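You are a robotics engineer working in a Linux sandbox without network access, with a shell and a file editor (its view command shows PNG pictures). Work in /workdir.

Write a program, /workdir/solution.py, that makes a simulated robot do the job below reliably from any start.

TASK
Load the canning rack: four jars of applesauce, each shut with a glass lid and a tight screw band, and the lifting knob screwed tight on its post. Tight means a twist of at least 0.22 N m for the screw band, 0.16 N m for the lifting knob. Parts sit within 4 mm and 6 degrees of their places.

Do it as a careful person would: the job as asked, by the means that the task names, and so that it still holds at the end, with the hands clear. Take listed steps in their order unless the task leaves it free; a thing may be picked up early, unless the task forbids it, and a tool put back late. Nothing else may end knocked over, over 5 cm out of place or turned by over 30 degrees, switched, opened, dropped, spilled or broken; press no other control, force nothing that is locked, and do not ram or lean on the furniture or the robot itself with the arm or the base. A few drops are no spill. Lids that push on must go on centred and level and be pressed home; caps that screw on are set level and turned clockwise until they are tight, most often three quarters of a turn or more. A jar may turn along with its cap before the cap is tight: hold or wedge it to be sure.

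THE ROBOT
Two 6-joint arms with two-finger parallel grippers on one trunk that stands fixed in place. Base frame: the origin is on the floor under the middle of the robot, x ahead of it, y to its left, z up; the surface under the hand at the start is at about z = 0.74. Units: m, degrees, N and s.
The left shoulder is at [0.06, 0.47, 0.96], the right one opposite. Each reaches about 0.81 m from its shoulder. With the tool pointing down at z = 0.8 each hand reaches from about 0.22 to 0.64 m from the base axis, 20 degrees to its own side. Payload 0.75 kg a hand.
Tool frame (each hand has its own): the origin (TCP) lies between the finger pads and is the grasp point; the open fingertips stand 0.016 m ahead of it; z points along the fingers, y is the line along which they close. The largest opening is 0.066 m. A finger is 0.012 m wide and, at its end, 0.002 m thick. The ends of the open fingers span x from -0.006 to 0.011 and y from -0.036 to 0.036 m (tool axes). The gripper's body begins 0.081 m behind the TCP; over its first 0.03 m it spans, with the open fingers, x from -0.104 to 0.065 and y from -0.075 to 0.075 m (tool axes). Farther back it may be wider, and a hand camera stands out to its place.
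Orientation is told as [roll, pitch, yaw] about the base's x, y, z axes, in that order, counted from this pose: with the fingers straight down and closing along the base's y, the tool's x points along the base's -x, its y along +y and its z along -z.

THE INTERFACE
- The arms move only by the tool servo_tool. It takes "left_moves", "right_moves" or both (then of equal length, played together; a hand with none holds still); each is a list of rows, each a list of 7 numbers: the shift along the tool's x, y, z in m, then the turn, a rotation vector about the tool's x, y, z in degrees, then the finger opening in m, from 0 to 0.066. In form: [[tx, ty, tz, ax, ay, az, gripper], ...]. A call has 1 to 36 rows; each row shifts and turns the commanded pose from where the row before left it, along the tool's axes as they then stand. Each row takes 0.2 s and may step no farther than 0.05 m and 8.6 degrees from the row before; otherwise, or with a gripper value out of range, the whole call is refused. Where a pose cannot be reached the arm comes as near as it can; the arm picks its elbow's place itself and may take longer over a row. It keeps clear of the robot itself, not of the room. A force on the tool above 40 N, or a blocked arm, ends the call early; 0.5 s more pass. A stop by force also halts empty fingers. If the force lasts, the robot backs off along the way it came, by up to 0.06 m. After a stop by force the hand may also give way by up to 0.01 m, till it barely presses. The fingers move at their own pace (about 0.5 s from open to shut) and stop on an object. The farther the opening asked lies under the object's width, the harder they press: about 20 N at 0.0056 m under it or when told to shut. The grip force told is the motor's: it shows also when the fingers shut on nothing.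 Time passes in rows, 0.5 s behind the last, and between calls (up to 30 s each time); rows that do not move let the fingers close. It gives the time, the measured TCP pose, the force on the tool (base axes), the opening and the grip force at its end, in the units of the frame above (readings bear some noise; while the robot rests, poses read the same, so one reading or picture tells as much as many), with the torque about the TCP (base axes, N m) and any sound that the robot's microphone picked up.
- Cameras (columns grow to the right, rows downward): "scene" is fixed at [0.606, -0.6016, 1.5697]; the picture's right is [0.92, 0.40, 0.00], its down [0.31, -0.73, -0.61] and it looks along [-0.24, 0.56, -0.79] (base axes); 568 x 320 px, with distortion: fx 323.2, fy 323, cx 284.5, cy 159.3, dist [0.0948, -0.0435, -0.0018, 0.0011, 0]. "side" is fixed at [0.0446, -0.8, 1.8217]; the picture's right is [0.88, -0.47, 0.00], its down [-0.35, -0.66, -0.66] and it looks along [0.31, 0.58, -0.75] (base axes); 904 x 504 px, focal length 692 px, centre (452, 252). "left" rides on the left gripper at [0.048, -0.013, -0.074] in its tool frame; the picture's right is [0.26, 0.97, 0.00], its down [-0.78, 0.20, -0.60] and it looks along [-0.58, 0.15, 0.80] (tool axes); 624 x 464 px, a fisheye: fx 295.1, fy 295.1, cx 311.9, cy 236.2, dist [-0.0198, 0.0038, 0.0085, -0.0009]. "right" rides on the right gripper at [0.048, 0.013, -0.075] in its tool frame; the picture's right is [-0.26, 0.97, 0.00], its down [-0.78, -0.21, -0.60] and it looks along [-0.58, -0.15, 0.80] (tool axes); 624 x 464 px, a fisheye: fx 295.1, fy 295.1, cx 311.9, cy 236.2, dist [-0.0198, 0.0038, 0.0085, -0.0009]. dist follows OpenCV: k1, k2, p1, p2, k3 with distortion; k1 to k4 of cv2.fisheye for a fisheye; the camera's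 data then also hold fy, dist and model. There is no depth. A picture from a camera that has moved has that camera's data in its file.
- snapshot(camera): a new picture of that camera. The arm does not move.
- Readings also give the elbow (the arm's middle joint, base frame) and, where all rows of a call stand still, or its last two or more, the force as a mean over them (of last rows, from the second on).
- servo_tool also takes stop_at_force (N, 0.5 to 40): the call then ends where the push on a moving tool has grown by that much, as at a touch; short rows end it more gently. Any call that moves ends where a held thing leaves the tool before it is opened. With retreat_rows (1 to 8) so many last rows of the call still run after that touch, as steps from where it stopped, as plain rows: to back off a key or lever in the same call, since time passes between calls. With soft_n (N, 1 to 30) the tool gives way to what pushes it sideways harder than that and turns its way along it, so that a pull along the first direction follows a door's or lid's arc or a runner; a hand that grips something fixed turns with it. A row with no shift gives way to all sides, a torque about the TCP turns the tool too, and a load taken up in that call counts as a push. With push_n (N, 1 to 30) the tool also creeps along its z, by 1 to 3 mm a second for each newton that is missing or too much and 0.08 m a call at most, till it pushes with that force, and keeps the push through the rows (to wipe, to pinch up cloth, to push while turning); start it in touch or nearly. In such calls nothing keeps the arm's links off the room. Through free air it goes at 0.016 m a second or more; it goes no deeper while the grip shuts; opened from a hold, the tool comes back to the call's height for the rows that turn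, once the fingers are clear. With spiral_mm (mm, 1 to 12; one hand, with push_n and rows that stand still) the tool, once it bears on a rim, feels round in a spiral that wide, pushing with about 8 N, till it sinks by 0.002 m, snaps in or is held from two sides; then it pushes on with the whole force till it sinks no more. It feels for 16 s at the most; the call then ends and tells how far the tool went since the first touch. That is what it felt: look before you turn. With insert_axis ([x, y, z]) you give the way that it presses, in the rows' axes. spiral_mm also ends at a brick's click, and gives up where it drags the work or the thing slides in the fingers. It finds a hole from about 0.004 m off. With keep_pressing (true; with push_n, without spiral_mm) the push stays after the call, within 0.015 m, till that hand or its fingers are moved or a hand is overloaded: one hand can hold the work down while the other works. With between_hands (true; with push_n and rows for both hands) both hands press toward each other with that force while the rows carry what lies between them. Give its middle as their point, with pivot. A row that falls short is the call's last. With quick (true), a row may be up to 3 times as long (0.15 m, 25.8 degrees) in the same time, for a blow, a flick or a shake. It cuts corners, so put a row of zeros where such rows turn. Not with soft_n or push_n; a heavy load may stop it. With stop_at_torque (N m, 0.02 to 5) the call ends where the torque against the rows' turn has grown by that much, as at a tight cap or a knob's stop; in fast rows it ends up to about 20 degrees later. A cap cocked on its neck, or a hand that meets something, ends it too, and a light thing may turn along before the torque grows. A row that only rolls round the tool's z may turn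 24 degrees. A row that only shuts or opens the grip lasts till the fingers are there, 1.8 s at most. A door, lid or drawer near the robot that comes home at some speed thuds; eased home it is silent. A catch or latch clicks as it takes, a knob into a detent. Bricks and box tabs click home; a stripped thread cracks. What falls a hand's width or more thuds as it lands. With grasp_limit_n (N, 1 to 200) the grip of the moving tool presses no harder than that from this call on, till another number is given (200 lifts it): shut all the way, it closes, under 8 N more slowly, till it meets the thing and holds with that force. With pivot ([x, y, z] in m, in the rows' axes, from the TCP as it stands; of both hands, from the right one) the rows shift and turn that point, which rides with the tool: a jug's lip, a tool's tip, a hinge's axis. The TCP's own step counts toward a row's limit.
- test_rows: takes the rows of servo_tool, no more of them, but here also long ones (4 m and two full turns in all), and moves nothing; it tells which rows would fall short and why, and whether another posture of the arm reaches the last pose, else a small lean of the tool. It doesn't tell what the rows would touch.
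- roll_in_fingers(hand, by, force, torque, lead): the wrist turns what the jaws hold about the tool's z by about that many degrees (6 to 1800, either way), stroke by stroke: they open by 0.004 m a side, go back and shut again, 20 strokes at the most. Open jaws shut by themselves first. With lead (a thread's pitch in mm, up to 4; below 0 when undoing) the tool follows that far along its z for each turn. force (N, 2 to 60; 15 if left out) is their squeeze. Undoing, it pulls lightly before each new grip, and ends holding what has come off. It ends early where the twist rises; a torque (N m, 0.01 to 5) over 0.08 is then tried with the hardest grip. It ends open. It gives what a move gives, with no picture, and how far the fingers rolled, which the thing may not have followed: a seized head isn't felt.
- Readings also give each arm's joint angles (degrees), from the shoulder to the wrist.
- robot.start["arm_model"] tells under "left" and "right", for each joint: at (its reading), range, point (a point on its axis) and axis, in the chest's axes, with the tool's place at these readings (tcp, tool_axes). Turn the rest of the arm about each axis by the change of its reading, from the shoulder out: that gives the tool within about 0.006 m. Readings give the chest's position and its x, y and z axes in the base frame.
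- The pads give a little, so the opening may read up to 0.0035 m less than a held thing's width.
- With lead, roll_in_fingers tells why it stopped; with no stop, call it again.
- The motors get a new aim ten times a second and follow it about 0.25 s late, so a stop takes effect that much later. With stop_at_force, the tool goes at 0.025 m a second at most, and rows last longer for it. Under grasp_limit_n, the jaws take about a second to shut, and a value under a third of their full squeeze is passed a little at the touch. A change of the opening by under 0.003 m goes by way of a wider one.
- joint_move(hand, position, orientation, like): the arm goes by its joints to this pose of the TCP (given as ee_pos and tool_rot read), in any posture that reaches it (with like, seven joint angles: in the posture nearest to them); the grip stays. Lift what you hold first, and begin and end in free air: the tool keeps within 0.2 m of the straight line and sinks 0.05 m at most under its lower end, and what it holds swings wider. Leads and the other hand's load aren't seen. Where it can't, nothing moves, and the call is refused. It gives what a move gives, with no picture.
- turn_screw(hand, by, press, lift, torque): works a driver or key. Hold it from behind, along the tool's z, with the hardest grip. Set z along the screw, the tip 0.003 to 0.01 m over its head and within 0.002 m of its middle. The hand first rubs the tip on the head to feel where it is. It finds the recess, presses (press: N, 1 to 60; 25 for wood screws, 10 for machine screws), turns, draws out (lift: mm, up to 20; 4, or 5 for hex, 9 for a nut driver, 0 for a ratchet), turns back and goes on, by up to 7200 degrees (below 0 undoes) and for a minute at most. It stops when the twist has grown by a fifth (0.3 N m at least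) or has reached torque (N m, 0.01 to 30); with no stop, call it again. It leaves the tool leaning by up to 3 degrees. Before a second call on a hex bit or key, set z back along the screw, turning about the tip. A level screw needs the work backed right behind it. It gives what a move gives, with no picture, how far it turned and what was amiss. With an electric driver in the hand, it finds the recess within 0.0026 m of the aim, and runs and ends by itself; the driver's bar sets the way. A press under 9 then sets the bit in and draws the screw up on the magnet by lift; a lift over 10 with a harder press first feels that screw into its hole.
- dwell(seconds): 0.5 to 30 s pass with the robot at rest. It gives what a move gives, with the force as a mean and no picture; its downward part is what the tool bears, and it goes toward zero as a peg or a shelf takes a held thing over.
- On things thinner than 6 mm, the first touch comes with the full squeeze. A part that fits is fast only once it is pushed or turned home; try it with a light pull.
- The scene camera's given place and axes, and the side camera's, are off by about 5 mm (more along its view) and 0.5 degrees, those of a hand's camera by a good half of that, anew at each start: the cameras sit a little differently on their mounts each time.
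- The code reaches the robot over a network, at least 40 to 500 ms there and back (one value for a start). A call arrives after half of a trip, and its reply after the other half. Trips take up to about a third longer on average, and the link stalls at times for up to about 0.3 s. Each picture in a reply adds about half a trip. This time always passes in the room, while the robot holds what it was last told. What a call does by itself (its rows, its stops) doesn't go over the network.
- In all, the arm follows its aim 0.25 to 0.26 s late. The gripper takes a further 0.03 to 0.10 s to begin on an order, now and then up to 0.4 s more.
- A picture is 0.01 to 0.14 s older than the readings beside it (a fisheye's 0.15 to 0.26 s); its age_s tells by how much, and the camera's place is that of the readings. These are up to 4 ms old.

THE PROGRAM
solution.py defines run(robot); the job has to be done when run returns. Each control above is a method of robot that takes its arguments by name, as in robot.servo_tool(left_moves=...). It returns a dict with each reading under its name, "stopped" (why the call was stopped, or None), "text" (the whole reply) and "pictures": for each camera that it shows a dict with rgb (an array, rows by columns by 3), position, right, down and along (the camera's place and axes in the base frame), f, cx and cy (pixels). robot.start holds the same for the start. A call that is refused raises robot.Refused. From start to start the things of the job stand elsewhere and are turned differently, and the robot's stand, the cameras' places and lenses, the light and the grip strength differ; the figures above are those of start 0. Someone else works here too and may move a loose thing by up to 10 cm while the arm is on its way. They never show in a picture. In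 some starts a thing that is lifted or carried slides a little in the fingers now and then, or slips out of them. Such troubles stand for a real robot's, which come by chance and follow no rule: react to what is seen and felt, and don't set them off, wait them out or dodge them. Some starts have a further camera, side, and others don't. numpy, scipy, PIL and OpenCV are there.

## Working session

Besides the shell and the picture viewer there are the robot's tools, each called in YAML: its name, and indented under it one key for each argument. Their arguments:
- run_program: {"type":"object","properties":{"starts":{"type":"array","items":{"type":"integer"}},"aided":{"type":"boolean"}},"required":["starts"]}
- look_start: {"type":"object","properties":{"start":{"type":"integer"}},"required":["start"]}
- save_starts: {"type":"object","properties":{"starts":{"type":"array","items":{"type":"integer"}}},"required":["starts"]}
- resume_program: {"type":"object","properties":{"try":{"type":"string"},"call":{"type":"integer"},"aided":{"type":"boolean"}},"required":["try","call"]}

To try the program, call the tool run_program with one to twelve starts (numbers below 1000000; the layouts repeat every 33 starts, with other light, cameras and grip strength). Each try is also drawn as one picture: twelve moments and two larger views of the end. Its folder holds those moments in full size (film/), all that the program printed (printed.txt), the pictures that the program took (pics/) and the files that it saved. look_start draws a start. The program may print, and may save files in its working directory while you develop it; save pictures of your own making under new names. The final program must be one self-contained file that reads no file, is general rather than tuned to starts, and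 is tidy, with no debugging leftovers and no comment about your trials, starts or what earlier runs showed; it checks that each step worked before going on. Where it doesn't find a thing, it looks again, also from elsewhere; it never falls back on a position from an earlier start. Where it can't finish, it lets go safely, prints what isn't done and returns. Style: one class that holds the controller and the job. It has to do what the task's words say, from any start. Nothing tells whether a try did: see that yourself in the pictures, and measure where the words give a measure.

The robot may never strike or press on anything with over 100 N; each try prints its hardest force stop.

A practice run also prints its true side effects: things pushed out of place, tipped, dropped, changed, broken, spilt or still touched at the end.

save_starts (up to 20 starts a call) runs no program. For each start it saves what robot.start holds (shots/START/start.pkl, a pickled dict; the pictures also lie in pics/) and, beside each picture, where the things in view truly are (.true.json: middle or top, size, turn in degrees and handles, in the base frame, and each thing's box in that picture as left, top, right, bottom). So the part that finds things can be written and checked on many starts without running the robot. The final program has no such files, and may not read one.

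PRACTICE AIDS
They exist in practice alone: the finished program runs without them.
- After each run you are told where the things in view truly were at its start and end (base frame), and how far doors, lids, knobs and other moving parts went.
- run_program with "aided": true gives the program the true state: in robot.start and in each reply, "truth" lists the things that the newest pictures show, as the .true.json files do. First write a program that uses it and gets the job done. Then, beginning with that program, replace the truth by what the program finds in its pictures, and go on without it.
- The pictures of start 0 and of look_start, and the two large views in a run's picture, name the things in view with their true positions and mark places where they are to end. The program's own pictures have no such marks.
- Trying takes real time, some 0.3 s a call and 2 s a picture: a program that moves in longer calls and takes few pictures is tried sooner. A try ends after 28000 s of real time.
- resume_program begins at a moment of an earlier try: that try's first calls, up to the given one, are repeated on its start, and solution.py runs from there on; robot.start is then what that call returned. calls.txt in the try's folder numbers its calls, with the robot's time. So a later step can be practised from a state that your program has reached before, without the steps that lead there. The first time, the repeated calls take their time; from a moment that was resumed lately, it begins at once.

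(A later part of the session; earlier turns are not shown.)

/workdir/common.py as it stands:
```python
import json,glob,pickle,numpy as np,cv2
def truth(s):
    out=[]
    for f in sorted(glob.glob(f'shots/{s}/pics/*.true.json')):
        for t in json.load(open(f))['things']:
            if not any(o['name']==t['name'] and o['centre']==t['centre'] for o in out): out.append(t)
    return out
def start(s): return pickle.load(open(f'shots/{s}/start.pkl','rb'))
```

View /workdir/v/sc0.png

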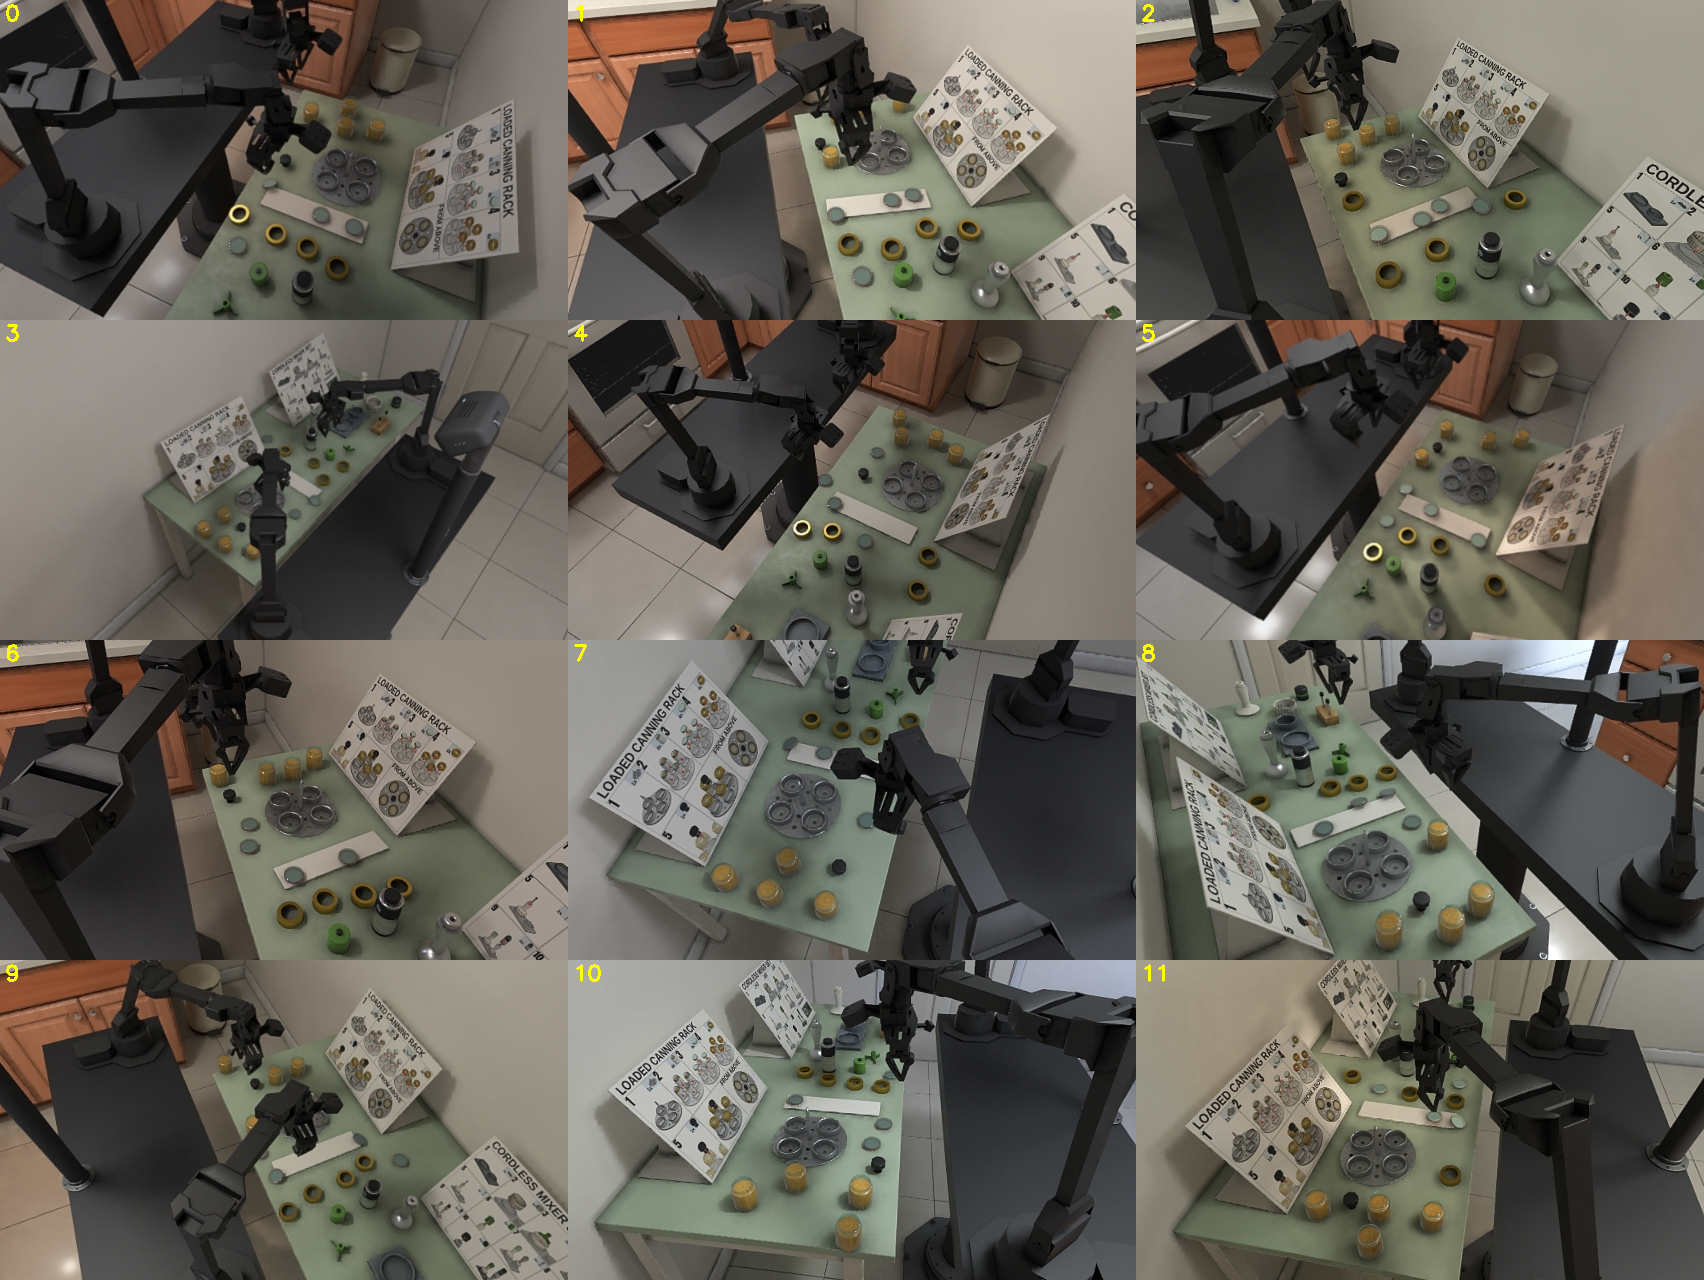

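View /workdir/v/sc1.png

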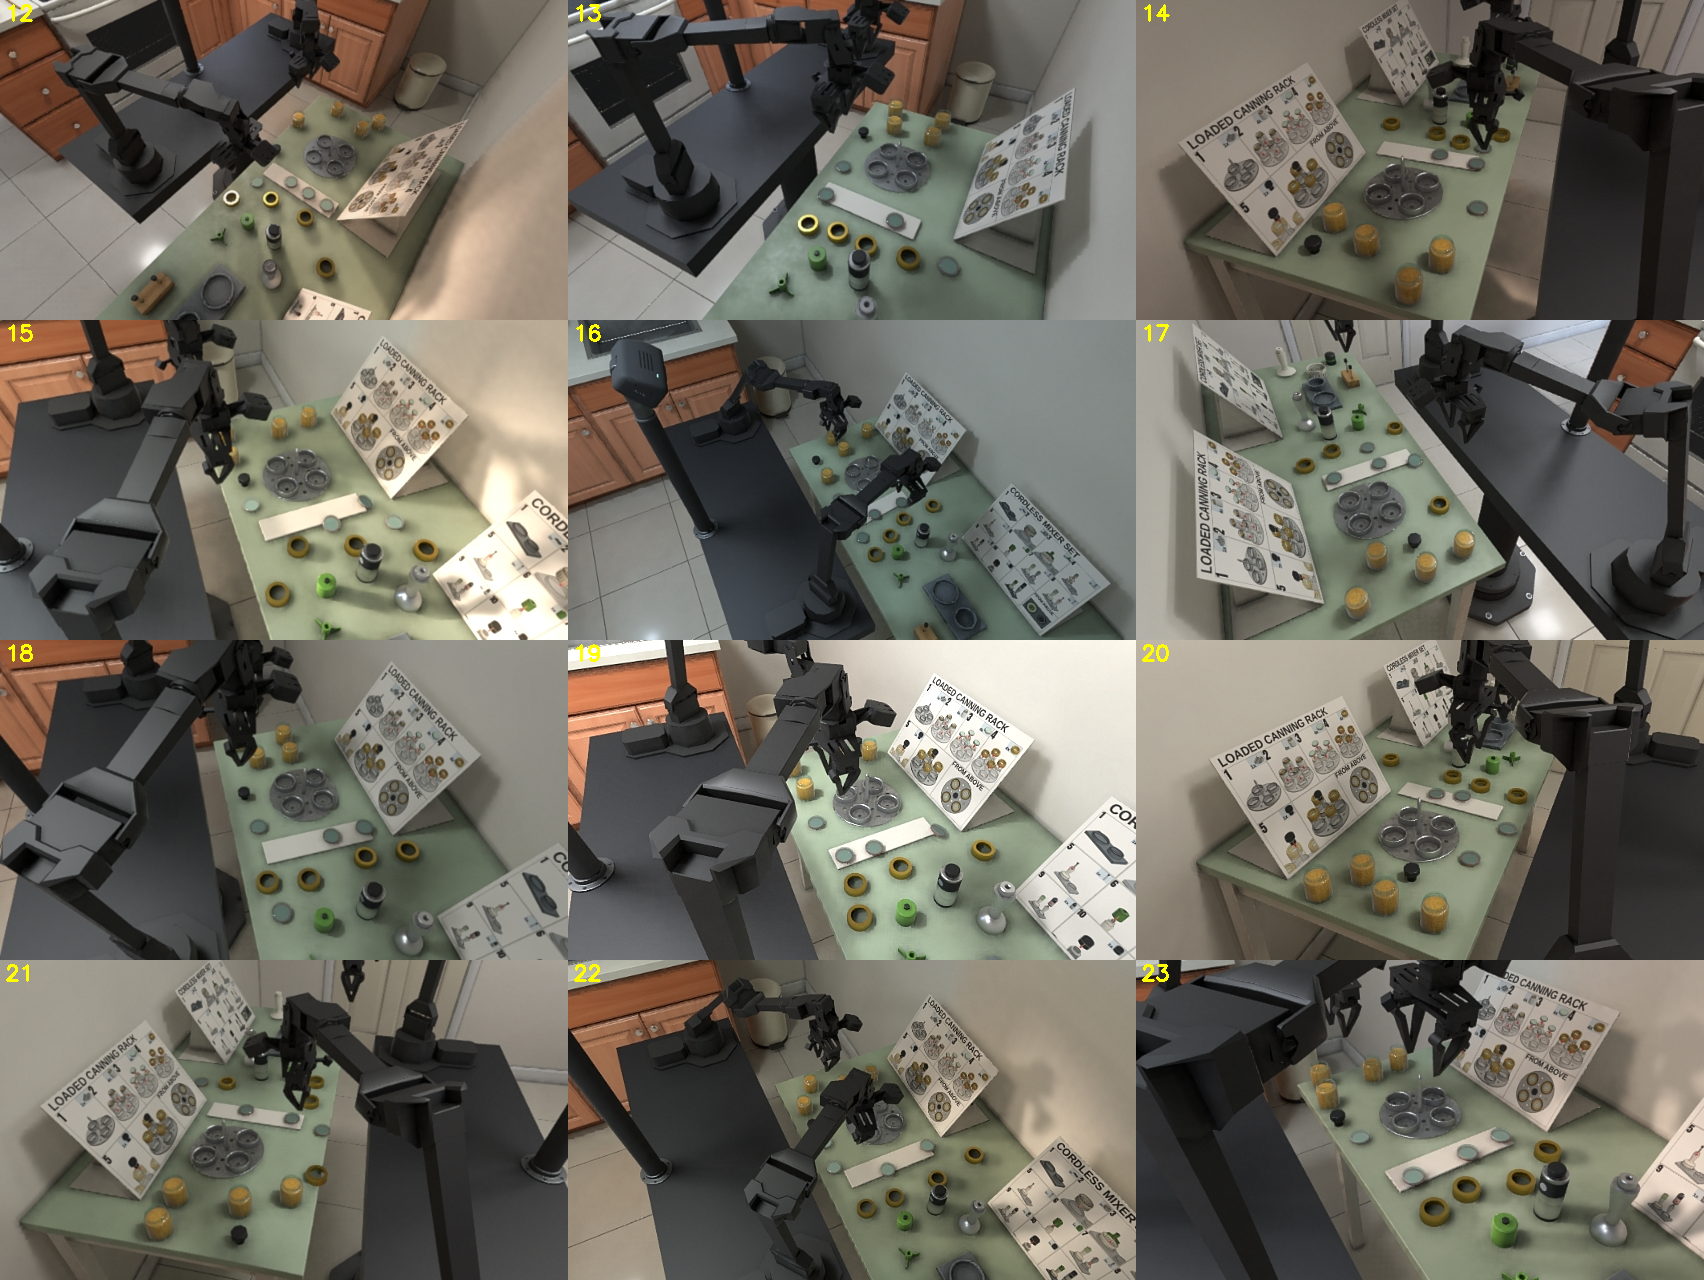

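```bash
cd /workdir
cat > solution.py <<'E'
import numpy as np, pickle, time, os
from scipy.spatial.transform import Rotation as Rot
R0=np.diag([-1.,1,-1])
def pose(r,h):
    return np.array(r[h+'_ee_pos']), Rot.from_euler('xyz',r[h+'_tool_rot'],degrees=True).as_matrix()@R0
def run(robot):
    print(os.getcwd(), os.listdir('.'), [m for m in dir(robot) if not m.startswith('_')])
    r=robot.start
    print(r.keys()); print(r.get('truth'))
    def show(tag,r):
        print(tag, r['time'], r['right_ee_pos'], r['right_tool_rot'], r['right_contact_force'], r['right_wrist_torque'], r['right_grip_width'], r['stopped'], list(r.get('pictures',{}).keys()))
    for i in range(3):
        t=time.time(); r=robot.servo_tool(right_moves=[[0,0,0,0,0,0,0.066]]); show('zero',r); print(time.time()-t)
    print(r['text']); print(r.keys())
    for i in range(3):
        r=robot.servo_tool(right_moves=[[0,0,0.02,0,0,0,0.066]]); show('down20',r)
    for i in range(6):
        r=robot.servo_tool(right_moves=[[0.001,0,0,0,0,0,0.066]]); show('x1',r)
    for i in range(6):
        r=robot.servo_tool(right_moves=[[-0.001,0,0,0,0,0,0.066]]); show('x-1',r)
    for i in range(6):
        r=robot.servo_tool(right_moves=[[0,0.001,0,0,0,0,0.066]]); show('y1',r)
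    for i in range(6):
        r=robot.servo_tool(right_moves=[[0,0,-0.001,0,0,0,0.066]]); show('z-1',r)
    r=robot.dwell(seconds=2); show('dwell',r); print(r['text'])
    t=time.time(); r=robot.snapshot(camera='right'); print(time.time()-t); print(r['text']); print(r.keys())
    r=robot.test_rows(right_moves=[[-0.4,0,0,0,0,0,0.066]]); print(r)
    r=robot.joint_move(hand='right',position=[0.44,-0.27,0.85],orientation=[0,0,0]); show('jm',r); print(r['text'])
    r=robot.snapshot(camera='right')
    r=robot.servo_tool(right_moves=[[0,0,0,0,0,0,0.0]]); show('close',r)
    r=robot.snapshot(camera='right')
    r=robot.snapshot(camera='side')
    pickle.dump(r,open('last.pkl','wb'))
E
```

```text
(no output)
```

run_program:
  starts: [0]
  aided: true

```text
start 0: the program ran to its end; ended at 32 s after 38 calls; force stops 0; side effects: none; picture: runs/004_start0/film.png
truly, at the start (base frame, m): canning rack middle [0.555, -0.006, 0.798], turned -89.0 degrees; preserving jar middle [0.496, 0.164, 0.774], turned 93.0 degrees; glass lid middle [0.356, -0.13, 0.754], turned 86.0 degrees; preserving jar middle [0.48, 0.255, 0.774], turned -150.0 degrees; glass lid middle [0.361, -0.336, 0.746], turned 152.0 degrees; preserving jar middle [0.593, 0.189, 0.774], turned -144.0 degrees; glass lid middle [0.531, -0.169, 0.754], turned -123.0 degrees; preserving jar middle [0.369, 0.179, 0.774], turned -113.0 degrees; glass lid middle [0.625, -0.167, 0.754], turned 90.0 degrees; screw band middle [0.323, -0.257, 0.75], turned -94.0 degrees; screw band middle [0.44, -0.27, 0.75], turned 87.0 degrees; screw band middle [0.529, -0.271, 0.75], turned -31.0 degrees; screw band middle [0.616, -0.288, 0.75], turned -93.0 degrees; lifting knob middle [0.367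, -0.038, 0.757], turned 3.0 degrees; lid board middle [0.508, -0.167, 0.744], turned 90.0 degrees; gear head middle [0.448, -0.385, 0.766], turned -90.0 degrees
truly, at the end (base frame, m): canning rack middle [0.555, -0.006, 0.798], turned -89.0 degrees; preserving jar middle [0.496, 0.164, 0.774], turned 93.0 degrees; glass lid middle [0.356, -0.13, 0.754], turned 86.0 degrees; preserving jar middle [0.48, 0.255, 0.774], turned -150.0 degrees; glass lid middle [0.361, -0.336, 0.746], turned 152.0 degrees; preserving jar middle [0.593, 0.189, 0.774], turned -144.0 degrees; glass lid middle [0.531, -0.169, 0.754], turned -123.0 degrees; preserving jar middle [0.369, 0.179, 0.774], turned -113.0 degrees; glass lid middle [0.625, -0.167, 0.754], turned 90.0 degrees; screw band middle [0.323, -0.257, 0.75], turned -94.0 degrees; screw band middle [0.44, -0.27, 0.75], turned 87.0 degrees; screw band middle [0.529, -0.271, 0.75], turned -31.0 degrees; screw band middle [0.616, -0.288, 0.75], turned -93.0 degrees; lifting knob middle [0.367, -0.038, 0.757], turned 3.0 degrees; gear head middle [0.448, -0.385, 0.766], turned -90.0 degrees; lid board middle [0.508, -0.167, 0.744], turned 90.0 degrees
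: [0.74, 0.753]}, {'name': 'preserving jar', 'centre': [0.593, 0.189, 0.774], 'size': [0.056, 0.056, 0.068], 'yaw': -144.0, 'tilt': 0, 'foot_top_z': [0.74, 0.808]}, {'name': 'glass lid', 'centre': [0.531, -0.169, 0.754], 'size': [0.048, 0.048, 0.013], 'yaw': -123.0, 'tilt': 0, 'foot_top_z': [0.748, 0.761]}, {'name': 'preserving jar', 'centre': [0.369, 0.179, 0.774], 'size': [0.056, 0.056, 0.068], 'yaw': -113.0, 'tilt': 0, 'foot_top_z': [0.74, 0.808]}, {'name': 'glass lid', 'centre': [0.625, -0.167, 0.754], 'size': [0.048, 0.048, 0.013], 'yaw': 90.0, 'tilt': 0, 'foot_top_z': [0.748, 0.761]}, {'name': 'screw band', 'centre': [0.323, -0.257, 0.75], 'size': [0.057, 0.057, 0.021], 'yaw': -94.0, 'tilt': 0, 'foot_top_z': [0.74, 0.761]}, {'name': 'screw band', 'centre': [0.44, -0.27, 0.75], 'size': [0.057, 0.057, 0.021], 'yaw': 87.0, 'tilt': 0, 'foot_top_z': [0.74, 0.761]}, {'name': 'screw band', 'centre': [0.529, -0.271, 0.75], 'size': [0.057, 0.057, 0.021], 'yaw': -31.0, 'tilt': 0, 'foot_top_z': [0.74, 0.761]}, {'name': 'screw band', 'centre': [0.616, -0.288, 0.75], 'size': [0.057, 0.057, 0.021], 'yaw': -93.0, 'tilt': 0, 'foot_top_z': [0.74, 0.761]}, {'name': 'lifting knob', 'centre': [0.367, -0.038, 0.757], 'size': [0.036, 0.036, 0.034], 'yaw': 3.0, 'tilt': 0, 'foot_top_z': [0.74, 0.774]}, {'name': 'lid board', 'centre': [0.508, -0.167, 0.744], 'size': [0.07, 0.3, 0.008], 'yaw': 90.0, 'tilt': 0, 'foot_top_z': [0.74, 0.748]}, {'name': 'gear head', 'centre': [0.448, -0.385, 0.766], 'size': [0.044, 0.044, 0.052], 'yaw': -90.0, 'tilt': 0, 'foot_top_z': [0.74, 0.792]}], 'pictures': {}}
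jm 29.7 [0.4393, -0.2685, 0.8502] [0.0, 0.2, 0.0] [1.1, 0.8, 2.7] [-0.06, 0.14, -0.04] 0.0662 None []
time: 29.7
left_ee_pos: [0.3446, 0.0814, 1.0059]
left_tool_rot: [0.5, 0.4, 0.0]
left_contact_force: [0.7, -0.1, 0.5]
left_wrist_torque: [0.03, 0.02, 0.0]
left_grip_width: 0.0659
left_finger_force: 0.0
left_joint angles: [53.8, 25.7, 0.0, 64.1, 0.0, 90.9, 53.8]
left_elbow: [0.169, 0.321, 1.203]
right_ee_pos: [0.4393, -0.2685, 0.8502]
right_tool_rot: [0.0, 0.2, 0.0]
right_contact_force: [1.1, 0.8, 2.7]
right_wrist_torque: [-0.06, 0.14, -0.04]
right_grip_width: 0.0662
right_finger_force: 0.1
right_joint angles: [27.9, 24.0, 0.0, 98.2, 0.1, 58.0, 27.8]
right_elbow: [0.213, -0.3875, 1.2104]
chest position: [0.0, -0.0, 0.9602]
chest axes: [[1.0, 0.0, 0.0], [0.0, 1.0, 0.0], [0.0, 0.0, 1.0]]
close 31.2 [0.4381, -0.2698, 0.8474] [-0.1, 0.4, 0.0] [0.8, 0.9, 2.5] [-0.1, 0.18, -0.06] 0.0 None []
```

```bash
cd /workdir; ls -R runs/004_start0 | head -60; cut -c1-260 runs/004_start0/printed.txt | head -120; cat runs/004_start0/calls.txt | head -8
```

```text
runs/004_start0:
calls.txt
film
film.png
last.pkl
pics
printed.txt
solution.py

runs/004_start0/film:
00_0s.png
01_5s.png
02_5s.png
03_10s.png
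04_15s.png
05_15s.png
06_21s.png
07_21s.png
08_26s.png
09_31s.png
10_31s.png
11_32s.png

runs/004_start0/pics:
000_left.json
000_left.png
000_right.json
000_right.png
000_scene.json
000_scene.png
000_side.json
000_side.png
037_right.json
037_right.png
040_right.json
040_right.png
043_right.json
043_right.png
044_side.json
044_side.png
/workdir/runs/004_start0 ['.link', 'solution.py', 'printed.txt', 'pics'] ['Refused', 'start']
dict_keys(['stopped', 'text', 'time', 'left_ee_pos', 'left_tool_rot', 'left_contact_force', 'left_wrist_torque', 'left_grip_width', 'left_finger_force', 'left_joint angles', 'left_elbow', 'right_ee_pos', 'right_tool_rot', 'right_contact_force', 'right_wrist_to
[{'name': 'canning rack', 'centre': [0.555, -0.006, 0.798], 'size': [0.208, 0.208, 0.117], 'yaw': -89.0, 'tilt': 0, 'foot_top_z': [0.74, 0.857]}, {'name': 'preserving jar', 'centre': [0.496, 0.164, 0.774], 'size': [0.056, 0.056, 0.068], 'yaw': 93.0, 'tilt': 0,
zero 0.8 [0.4116, -0.2167, 1.0076] [-0.1, 0.6, 0.1] [-4.3, -2.5, -2.9] [0.08, -0.19, -0.04] 0.0662 None []
0.7694804668426514
zero 1.7 [0.4117, -0.2167, 1.0077] [-0.1, 0.6, 0.1] [-4.6, -1.9, -2.2] [0.06, -0.15, -0.03] 0.0662 None []
0.7182989120483398
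zero 2.5 [0.4118, -0.2166, 1.0079] [-0.1, 0.6, 0.1] [-3.4, -2.9, -2.3] [0.07, -0.18, -0.01] 0.0662 None []
0.6801257133483887
time: 2.5
left_ee_pos: [0.3447, 0.0814, 1.0061]
left_tool_rot: [0.5, 0.4, 0.0]
left_contact_force: [3.2, -3.1, 2.9]
left_mean force: [3.1, -4.24, 2.19]
left_wrist_torque: [0.11, 0.15, -0.03]
left_grip_width: 0.0659
left_finger_force: 0.3
left_joint angles: [53.8, 25.8, 0.0, 63.8, 0.1, 91.1, 53.7]
left_elbow: [0.1678, 0.3192, 1.2033]
right_ee_pos: [0.4118, -0.2166, 1.0079]
right_tool_rot: [-0.1, 0.6, 0.1]
right_contact_force: [-3.4, -2.9, -2.3]
right_mean force: [-3.96, -2.15, -2.24]
right_wrist_torque: [0.07, -0.18, -0.01]
right_grip_width: 0.0662
right_finger_force: 0.1
right_joint angles: [35.6, 15.3, 0.0, 79.6, 0.3, 85.6, 35.4]
right_elbow: [0.1718, -0.388, 1.2342]
right joints allow a turn about the tool's z of: [140.0, -210.0]
chest position: [0.0, -0.0, 0.9602]
chest axes: [[1.0, 0.0, 0.0], [0.0, 1.0, 0.0], [0.0, 0.0, 1.0]]
dict_keys(['stopped', 'text', 'time', 'left_ee_pos', 'left_tool_rot', 'left_contact_force', 'left_mean force', 'left_wrist_torque', 'left_grip_width', 'left_finger_force', 'left_joint angles', 'left_elbow', 'right_ee_pos', 'right_tool_rot', 'right_contact_forc
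down20 3.4 [0.4122, -0.217, 0.9938] [0.1, 0.2, 0.1] [2.2, 2.1, 2.0] [-0.06, 0.17, -0.01] 0.0662 None []
down20 4.2 [0.4124, -0.2168, 0.9763] [0.3, -0.1, 0.1] [0.8, 1.0, 3.3] [-0.07, 0.14, -0.02] 0.0662 None []
down20 5.1 [0.4126, -0.2166, 0.9564] [0.3, -0.1, 0.1] [1.3, 0.4, 2.9] [-0.06, 0.16, 0.0] 0.0662 None []
x1 5.9 [0.4122, -0.2167, 0.9547] [0.2, -0.1, 0.1] [2.3, -0.1, 2.1] [-0.06, 0.21, 0.01] 0.0662 None []
x1 6.8 [0.4111, -0.2178, 0.9532] [0.1, 0.1, 0.1] [2.1, 0.5, 3.0] [-0.04, 0.15, 0.03] 0.0662 None []
x1 7.6 [0.4104, -0.2171, 0.9525] [0.0, 0.2, 0.1] [1.9, 1.8, 2.5] [-0.12, 0.19, 0.0] 0.0662 None []
x1 8.5 [0.4093, -0.2178, 0.9506] [-0.1, 0.4, 0.1] [3.0, 2.0, 2.5] [-0.09, 0.18, 0.02] 0.0662 None []
x1 9.3 [0.4087, -0.2174, 0.9503] [-0.1, 0.4, 0.1] [3.8, 1.6, 2.0] [-0.07, 0.14, -0.02] 0.0662 None []
x1 10.3 [0.407, -0.2173, 0.9486] [-0.3, 0.6, 0.1] [4.5, 2.5, 1.7] [-0.07, 0.16, 0.01] 0.0662 None []
x-1 11.1 [0.4069, -0.2174, 0.9485] [-0.3, 0.6, 0.1] [1.6, 1.6, 0.1] [-0.05, 0.09, -0.02] 0.0662 None []
x-1 11.9 [0.4068, -0.2174, 0.9484] [-0.3, 0.6, 0.1] [0.1, 0.5, 0.7] [-0.01, 0.09, 0.0] 0.0662 None []
x-1 12.8 [0.4069, -0.2174, 0.9485] [-0.3, 0.6, 0.1] [-2.7, -1.7, -0.1] [0.04, 0.04, -0.02] 0.0662 None []
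x-1 13.6 [0.407, -0.2173, 0.9486] [-0.3, 0.6, 0.1] [-5.3, -3.3, -2.6] [0.03, -0.1, -0.03] 0.0662 None []
x-1 14.5 [0.4084, -0.2169, 0.9499] [-0.1, 0.4, 0.1] [-6.2, -4.0, -1.9] [0.12, -0.14, 0.02] 0.0662 None []
x-1 15.3 [0.4088, -0.2171, 0.9501] [-0.1, 0.3, 0.1] [-6.6, -5.0, -1.8] [0.1, -0.08, -0.02] 0.0662 None []
y1 16.2 [0.4098, -0.2167, 0.9509] [0.0, 0.2, 0.1] [-6.4, -3.7, -1.9] [0.15, -0.15, -0.02] 0.0662 None []
y1 17.1 [0.4104, -0.2161, 0.9514] [0.0, 0.1, 0.1] [-7.1, -5.0, -1.9] [0.16, -0.17, 0.01] 0.0662 None []
y1 17.9 [0.4105, -0.2159, 0.9515] [0.0, 0.1, 0.1] [-6.7, -4.9, -1.5] [0.16, -0.12, -0.01] 0.0662 None []
y1 18.7 [0.4114, -0.2155, 0.9511] [0.0, 0.2, 0.1] [-6.9, -3.8, -1.4] [0.17, -0.14, -0.01] 0.0662 None []
y1 19.6 [0.411, -0.2146, 0.951] [0.0, 0.2, 0.1] [-6.9, -4.9, -1.2] [0.11, -0.18, 0.01] 0.0662 None []
y1 20.5 [0.4115, -0.213, 0.952] [0.0, 0.2, 0.1] [-6.3, -4.9, -2.2] [0.11, -0.14, 0.0] 0.0662 None []
z-1 21.3 [0.4115, -0.2129, 0.9524] [0.0, 0.2, 0.1] [-6.0, -6.3, -1.7] [0.13, -0.18, 0.03] 0.0662 None []
z-1 22.2 [0.4114, -0.2128, 0.9526] [0.0, 0.2, 0.1] [-4.3, -2.9, -0.8] [0.15, -0.16, 0.0] 0.0662 None []
z-1 23.0 [0.4109, -0.2129, 0.9527] [-0.1, 0.3, 0.1] [-5.0, -3.8, -1.4] [0.14, -0.17, 0.01] 0.0662 None []
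z-1 23.9 [0.411, -0.2127, 0.9532] [-0.2, 0.4, 0.1] [-5.5, -5.4, -2.3] [0.11, -0.13, -0.02] 0.0662 None []
z-1 24.7 [0.4109, -0.2127, 0.9534] [-0.2, 0.4, 0.1] [-5.9, -3.6, -2.8] [0.13, -0.13, 0.03] 0.0662 None []
z-1 25.6 [0.4108, -0.213, 0.954] [-0.2, 0.5, 0.1] [-5.9, -4.4, -1.9] [0.13, -0.13, 0.02] 0.0662 None []
dwell 28.2 [0.4112, -0.2125, 0.9547] [-0.2, 0.4, 0.1] [-4.0, -3.6, -1.2] [0.13, -0.14, 0.04] 0.0662 None []
time: 28.2
left_ee_pos: [0.3446, 0.0814, 1.0059]
left_tool_rot: [0.5, 0.4, 0.0]
left_contact_force: [0.0, -1.1, -0.1]
left_mean force: [0.63, -0.61, 0.04]
left_wrist_torque: [0.0, 0.04, -0.02]
left_grip_width: 0.0659
left_finger_force: 0.1
left_joint angles: [53.8, 25.7, 0.0, 64.1, 0.0, 90.9, 53.8]
left_elbow: [0.169, 0.321, 1.203]
right_ee_pos: [0.4112, -0.2125, 0.9547]
right_tool_rot: [-0.2, 0.4, 0.1]
right_contact_force: [-4.0, -3.6, -1.2]
right_mean force: [-4.86, -3.67, -2.09]
right_wrist_torque: [0.13, -0.14, 0.04]
right_grip_width: 0.0662
right_finger_force: 0.1
right_joint angles: [36.2, 17.4, 0.0, 86.9, 0.1, 76.2, 36.0]
right_elbow: [0.1788, -0.3843, 1.2264]
chest position: [0.0, -0.0, 0.9602]
chest axes: [[1.0, 0.0, 0.0], [0.0, 1.0, 0.0], [0.0, 0.0, 1.0]]
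1.6514177322387695
taken
dict_keys(['stopped', 'text', 'taken', 'truth', 'pictures'])
{'stopped': None, 'text': 'right hand would fall short: row 1 (row 1: the arm is stretched; short by 0.242 m and 0.0 degrees; no clear posture reaches the last pose from here)', 'right hand would fall short': 'row 1 (row 1: the arm is stretched; short by 0.242
jm 29.7 [0.4393, -0.2685, 0.8502] [0.0, 0.2, 0.0] [1.1, 0.8, 2.7] [-0.06, 0.14, -0.04] 0.0662 None []
time: 29.7
left_ee_pos: [0.3446, 0.0814, 1.0059]
left_tool_rot: [0.5, 0.4, 0.0]
left_contact_force: [0.7, -0.1, 0.5]
left_wrist_torque: [0.03, 0.02, 0.0]
left_grip_width: 0.0659
left_finger_force: 0.0
left_joint angles: [53.8, 25.7, 0.0, 64.1, 0.0, 90.9, 53.8]
left_elbow: [0.169, 0.321, 1.203]
right_ee_pos: [0.4393, -0.2685, 0.8502]
right_tool_rot: [0.0, 0.2, 0.0]
right_contact_force: [1.1, 0.8, 2.7]
right_wrist_torque: [-0.06, 0.14, -0.04]
right_grip_width: 0.0662
right_finger_force: 0.1
right_joint angles: [27.9, 24.0, 0.0, 98.2, 0.1, 58.0, 27.8]
right_elbow: [0.213, -0.3875, 1.2104]
chest position: [0.0, -0.0, 0.9602]
chest axes: [[1.0, 0.0, 0.0], [0.0, 1.0, 0.0], [0.0, 0.0, 1.0]]
close 31.2 [0.4381, -0.2698, 0.8474] [-0.1, 0.4, 0.0] [0.8, 0.9, 2.5] [-0.1, 0.18, -0.06] 0.0 None []
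1 0.8 s servo_tool
2 1.7 s servo_tool
3 2.5 s servo_tool
4 3.4 s servo_tool
5 4.2 s servo_tool
6 5.1 s servo_tool
7 5.9 s servo_tool
8 6.8 s servo_tool
```

```bash
cd /workdir; python3 -c "
import cv2,numpy as np
a=[cv2.imread(f'runs/004_start0/pics/{n}_right.png') for n in ('040','043')]
cv2.imwrite('v/a.png',cv2.resize(np.hstack(a),None,fx=1.5,fy=1.5,interpolation=cv2.INTER_CUBIC))
a=cv2.imread('runs/004_start0/pics/044_side.png')
cv2.imwrite('v/b.png',cv2.resize(a[180:460,400:660],None,fx=3,fy=3,interpolation=cv2.INTER_CUBIC))
import pickle
r=pickle.load(open('runs/004_start0/last.pkl','rb')); print(r.keys(), r['truth'][:2])
"; ls -la runs/004_start0/.link
```

```text
dict_keys(['stopped', 'text', 'taken', 'truth', 'pictures']) [{'name': 'canning rack', 'centre': [0.555, -0.006, 0.798], 'size': [0.208, 0.208, 0.117], 'yaw': -89.0, 'tilt': 0, 'foot_top_z': [0.74, 0.857]}, {'name': 'preserving jar', 'centre': [0.496, 0.164, 0.774], 'size': [0.056, 0.056, 0.068], 'yaw': 93.0, 'tilt': 0, 'foot_top_z': [0.74, 0.808]}]ls: cannot access 'runs/004_start0/.link': No such file or directory
```

View /workdir/v/a.png

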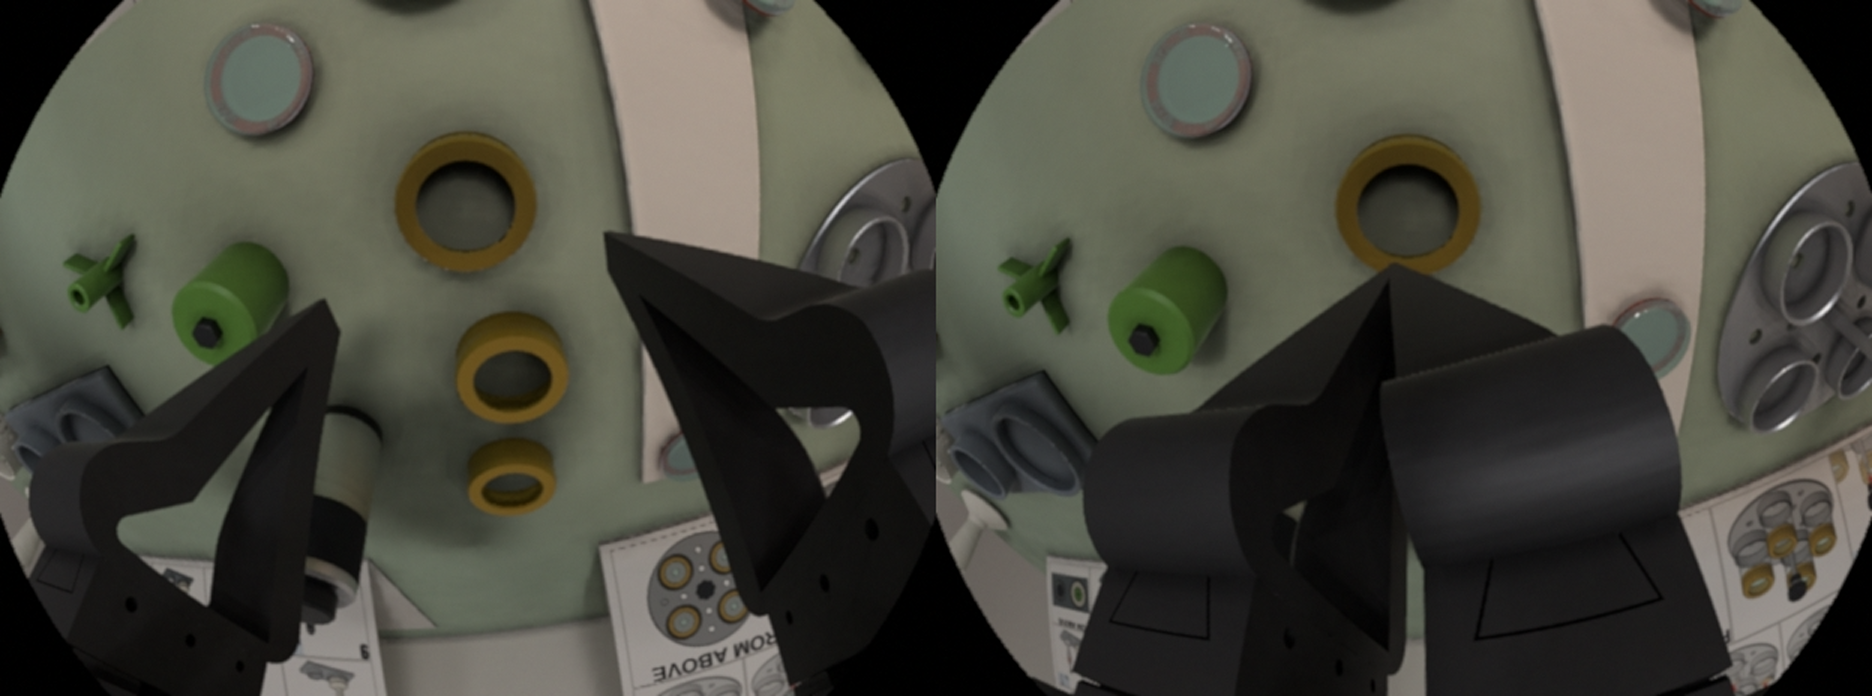

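View /workdir/v/b.png

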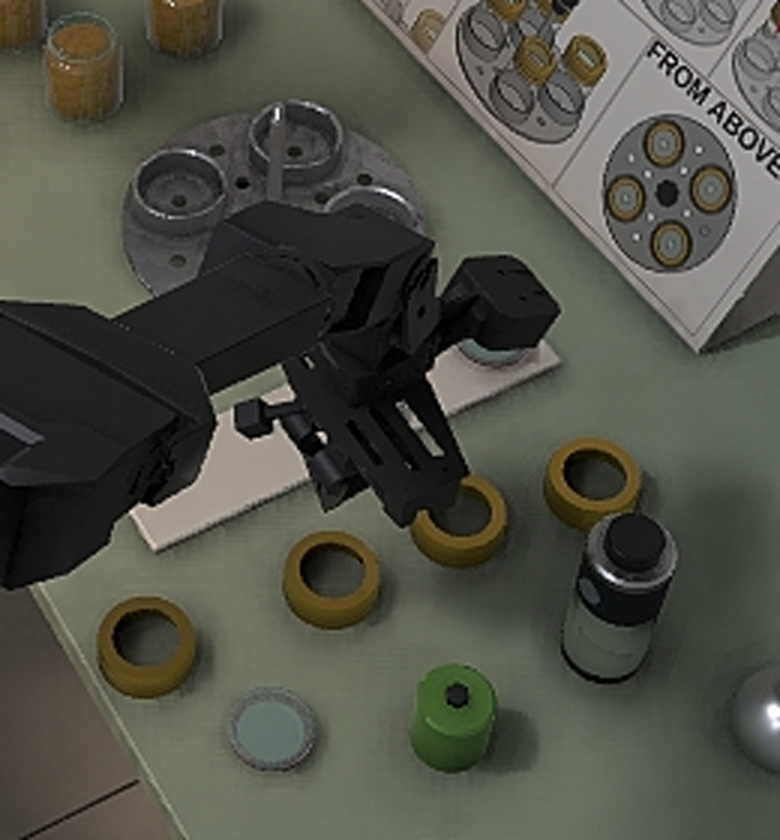

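```bash
cd /workdir
cat > solution.py <<'E'
import numpy as np, pickle, time, os
from scipy.spatial.transform import Rotation as Rot
R0=np.diag([-1.,1,-1])
def run(robot):
    T=robot.start['truth']
    g=lambda n:[np.array(t['centre']) for t in T if t['name']==n]
    rack=g('canning rack')[0]; jars=g('preserving jar'); lids=g('glass lid'); bands=g('screw band'); knob=g('lifting knob')[0]
    log=[]
    def look(h,p,o,tag):
        try: r=robot.joint_move(hand=h,position=[float(x) for x in p],orientation=[float(x) for x in o])
        except robot.Refused as e:
            print('refused',tag,p,o,e); return
        r=robot.dwell(seconds=0.5)
        s=robot.snapshot(camera=h)
        log.append(dict(h=h,tag=tag,cmd=(p,o),r=r,pic=s['pictures'][h]))
        print(len(log)-1,tag,h,np.round(p,3),o,r[h+'_ee_pos'],r[h+'_tool_rot'],r[h+'_joint angles'])
    look('left',[0.3,0.35,0.98],[0,0,0],'park')
    for h,sg in (('right',1),('left',-1)):
        for dx,dy,z,o in [(0,0,0.98,[0,0,0]),(0,0,0.91,[0,0,0]),(-0.06,0,0.91,[0,0,0]),(0.06,0,0.91,[0,0,0]),(0,0.06,0.91,[0,0,0]),(0,-0.06,0.91,[0,0,0]),
                      (0,0,0.91,[0,0,45*sg]),(0,0,0.91,[0,0,90*sg]),(0,0,0.91,[0,0,135*sg]),(0,0,0.91,[0,0,-45*sg]),(0,0,0.91,[0,0,-80*sg]),(-0.08,0,0.89,[0,-25,0]),(-0.11,0,0.85,[0,-30,0]),(0,0,0.91,[0,0,0])]:
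            look(h,[rack[0]+dx,rack[1]+dy,z],o,'rack')
        if h=='right':
            for b in bands: look(h,[b[0],b[1],0.9],[0,0,0],'band')
            look(h,[bands[0][0],bands[0][1],0.81],[0,0,0],'band')
            for b in lids: 
                look(h,[b[0],b[1],0.87],[0,0,0],'lid'); look(h,[b[0],b[1],0.80],[0,0,0],'lid')
            look(h,[knob[0],knob[1],0.87],[0,0,0],'knob'); look(h,[knob[0],knob[1],0.81],[0,0,0],'knob'); look(h,[knob[0]-0.03,knob[1],0.80],[0,-30,0],'knob')
            look(h,[0.3,-0.35,0.98],[0,0,0],'park')
        else:
            for b in jars: 
                look(h,[b[0],b[1],0.92],[0,0,0],'jar'); look(h,[b[0],b[1],0.85],[0,0,0],'jar')
            look(h,[b[0]-0.06,b[1],0.85],[0,-30,0],'jar')
            look(h,[b[0]-0.07,b[1],0.81],[0,-40,0],'jar')
    pickle.dump((T,robot.start['arm_model'],log),open('log.pkl','wb'))
E
```

```text
(no output)
```

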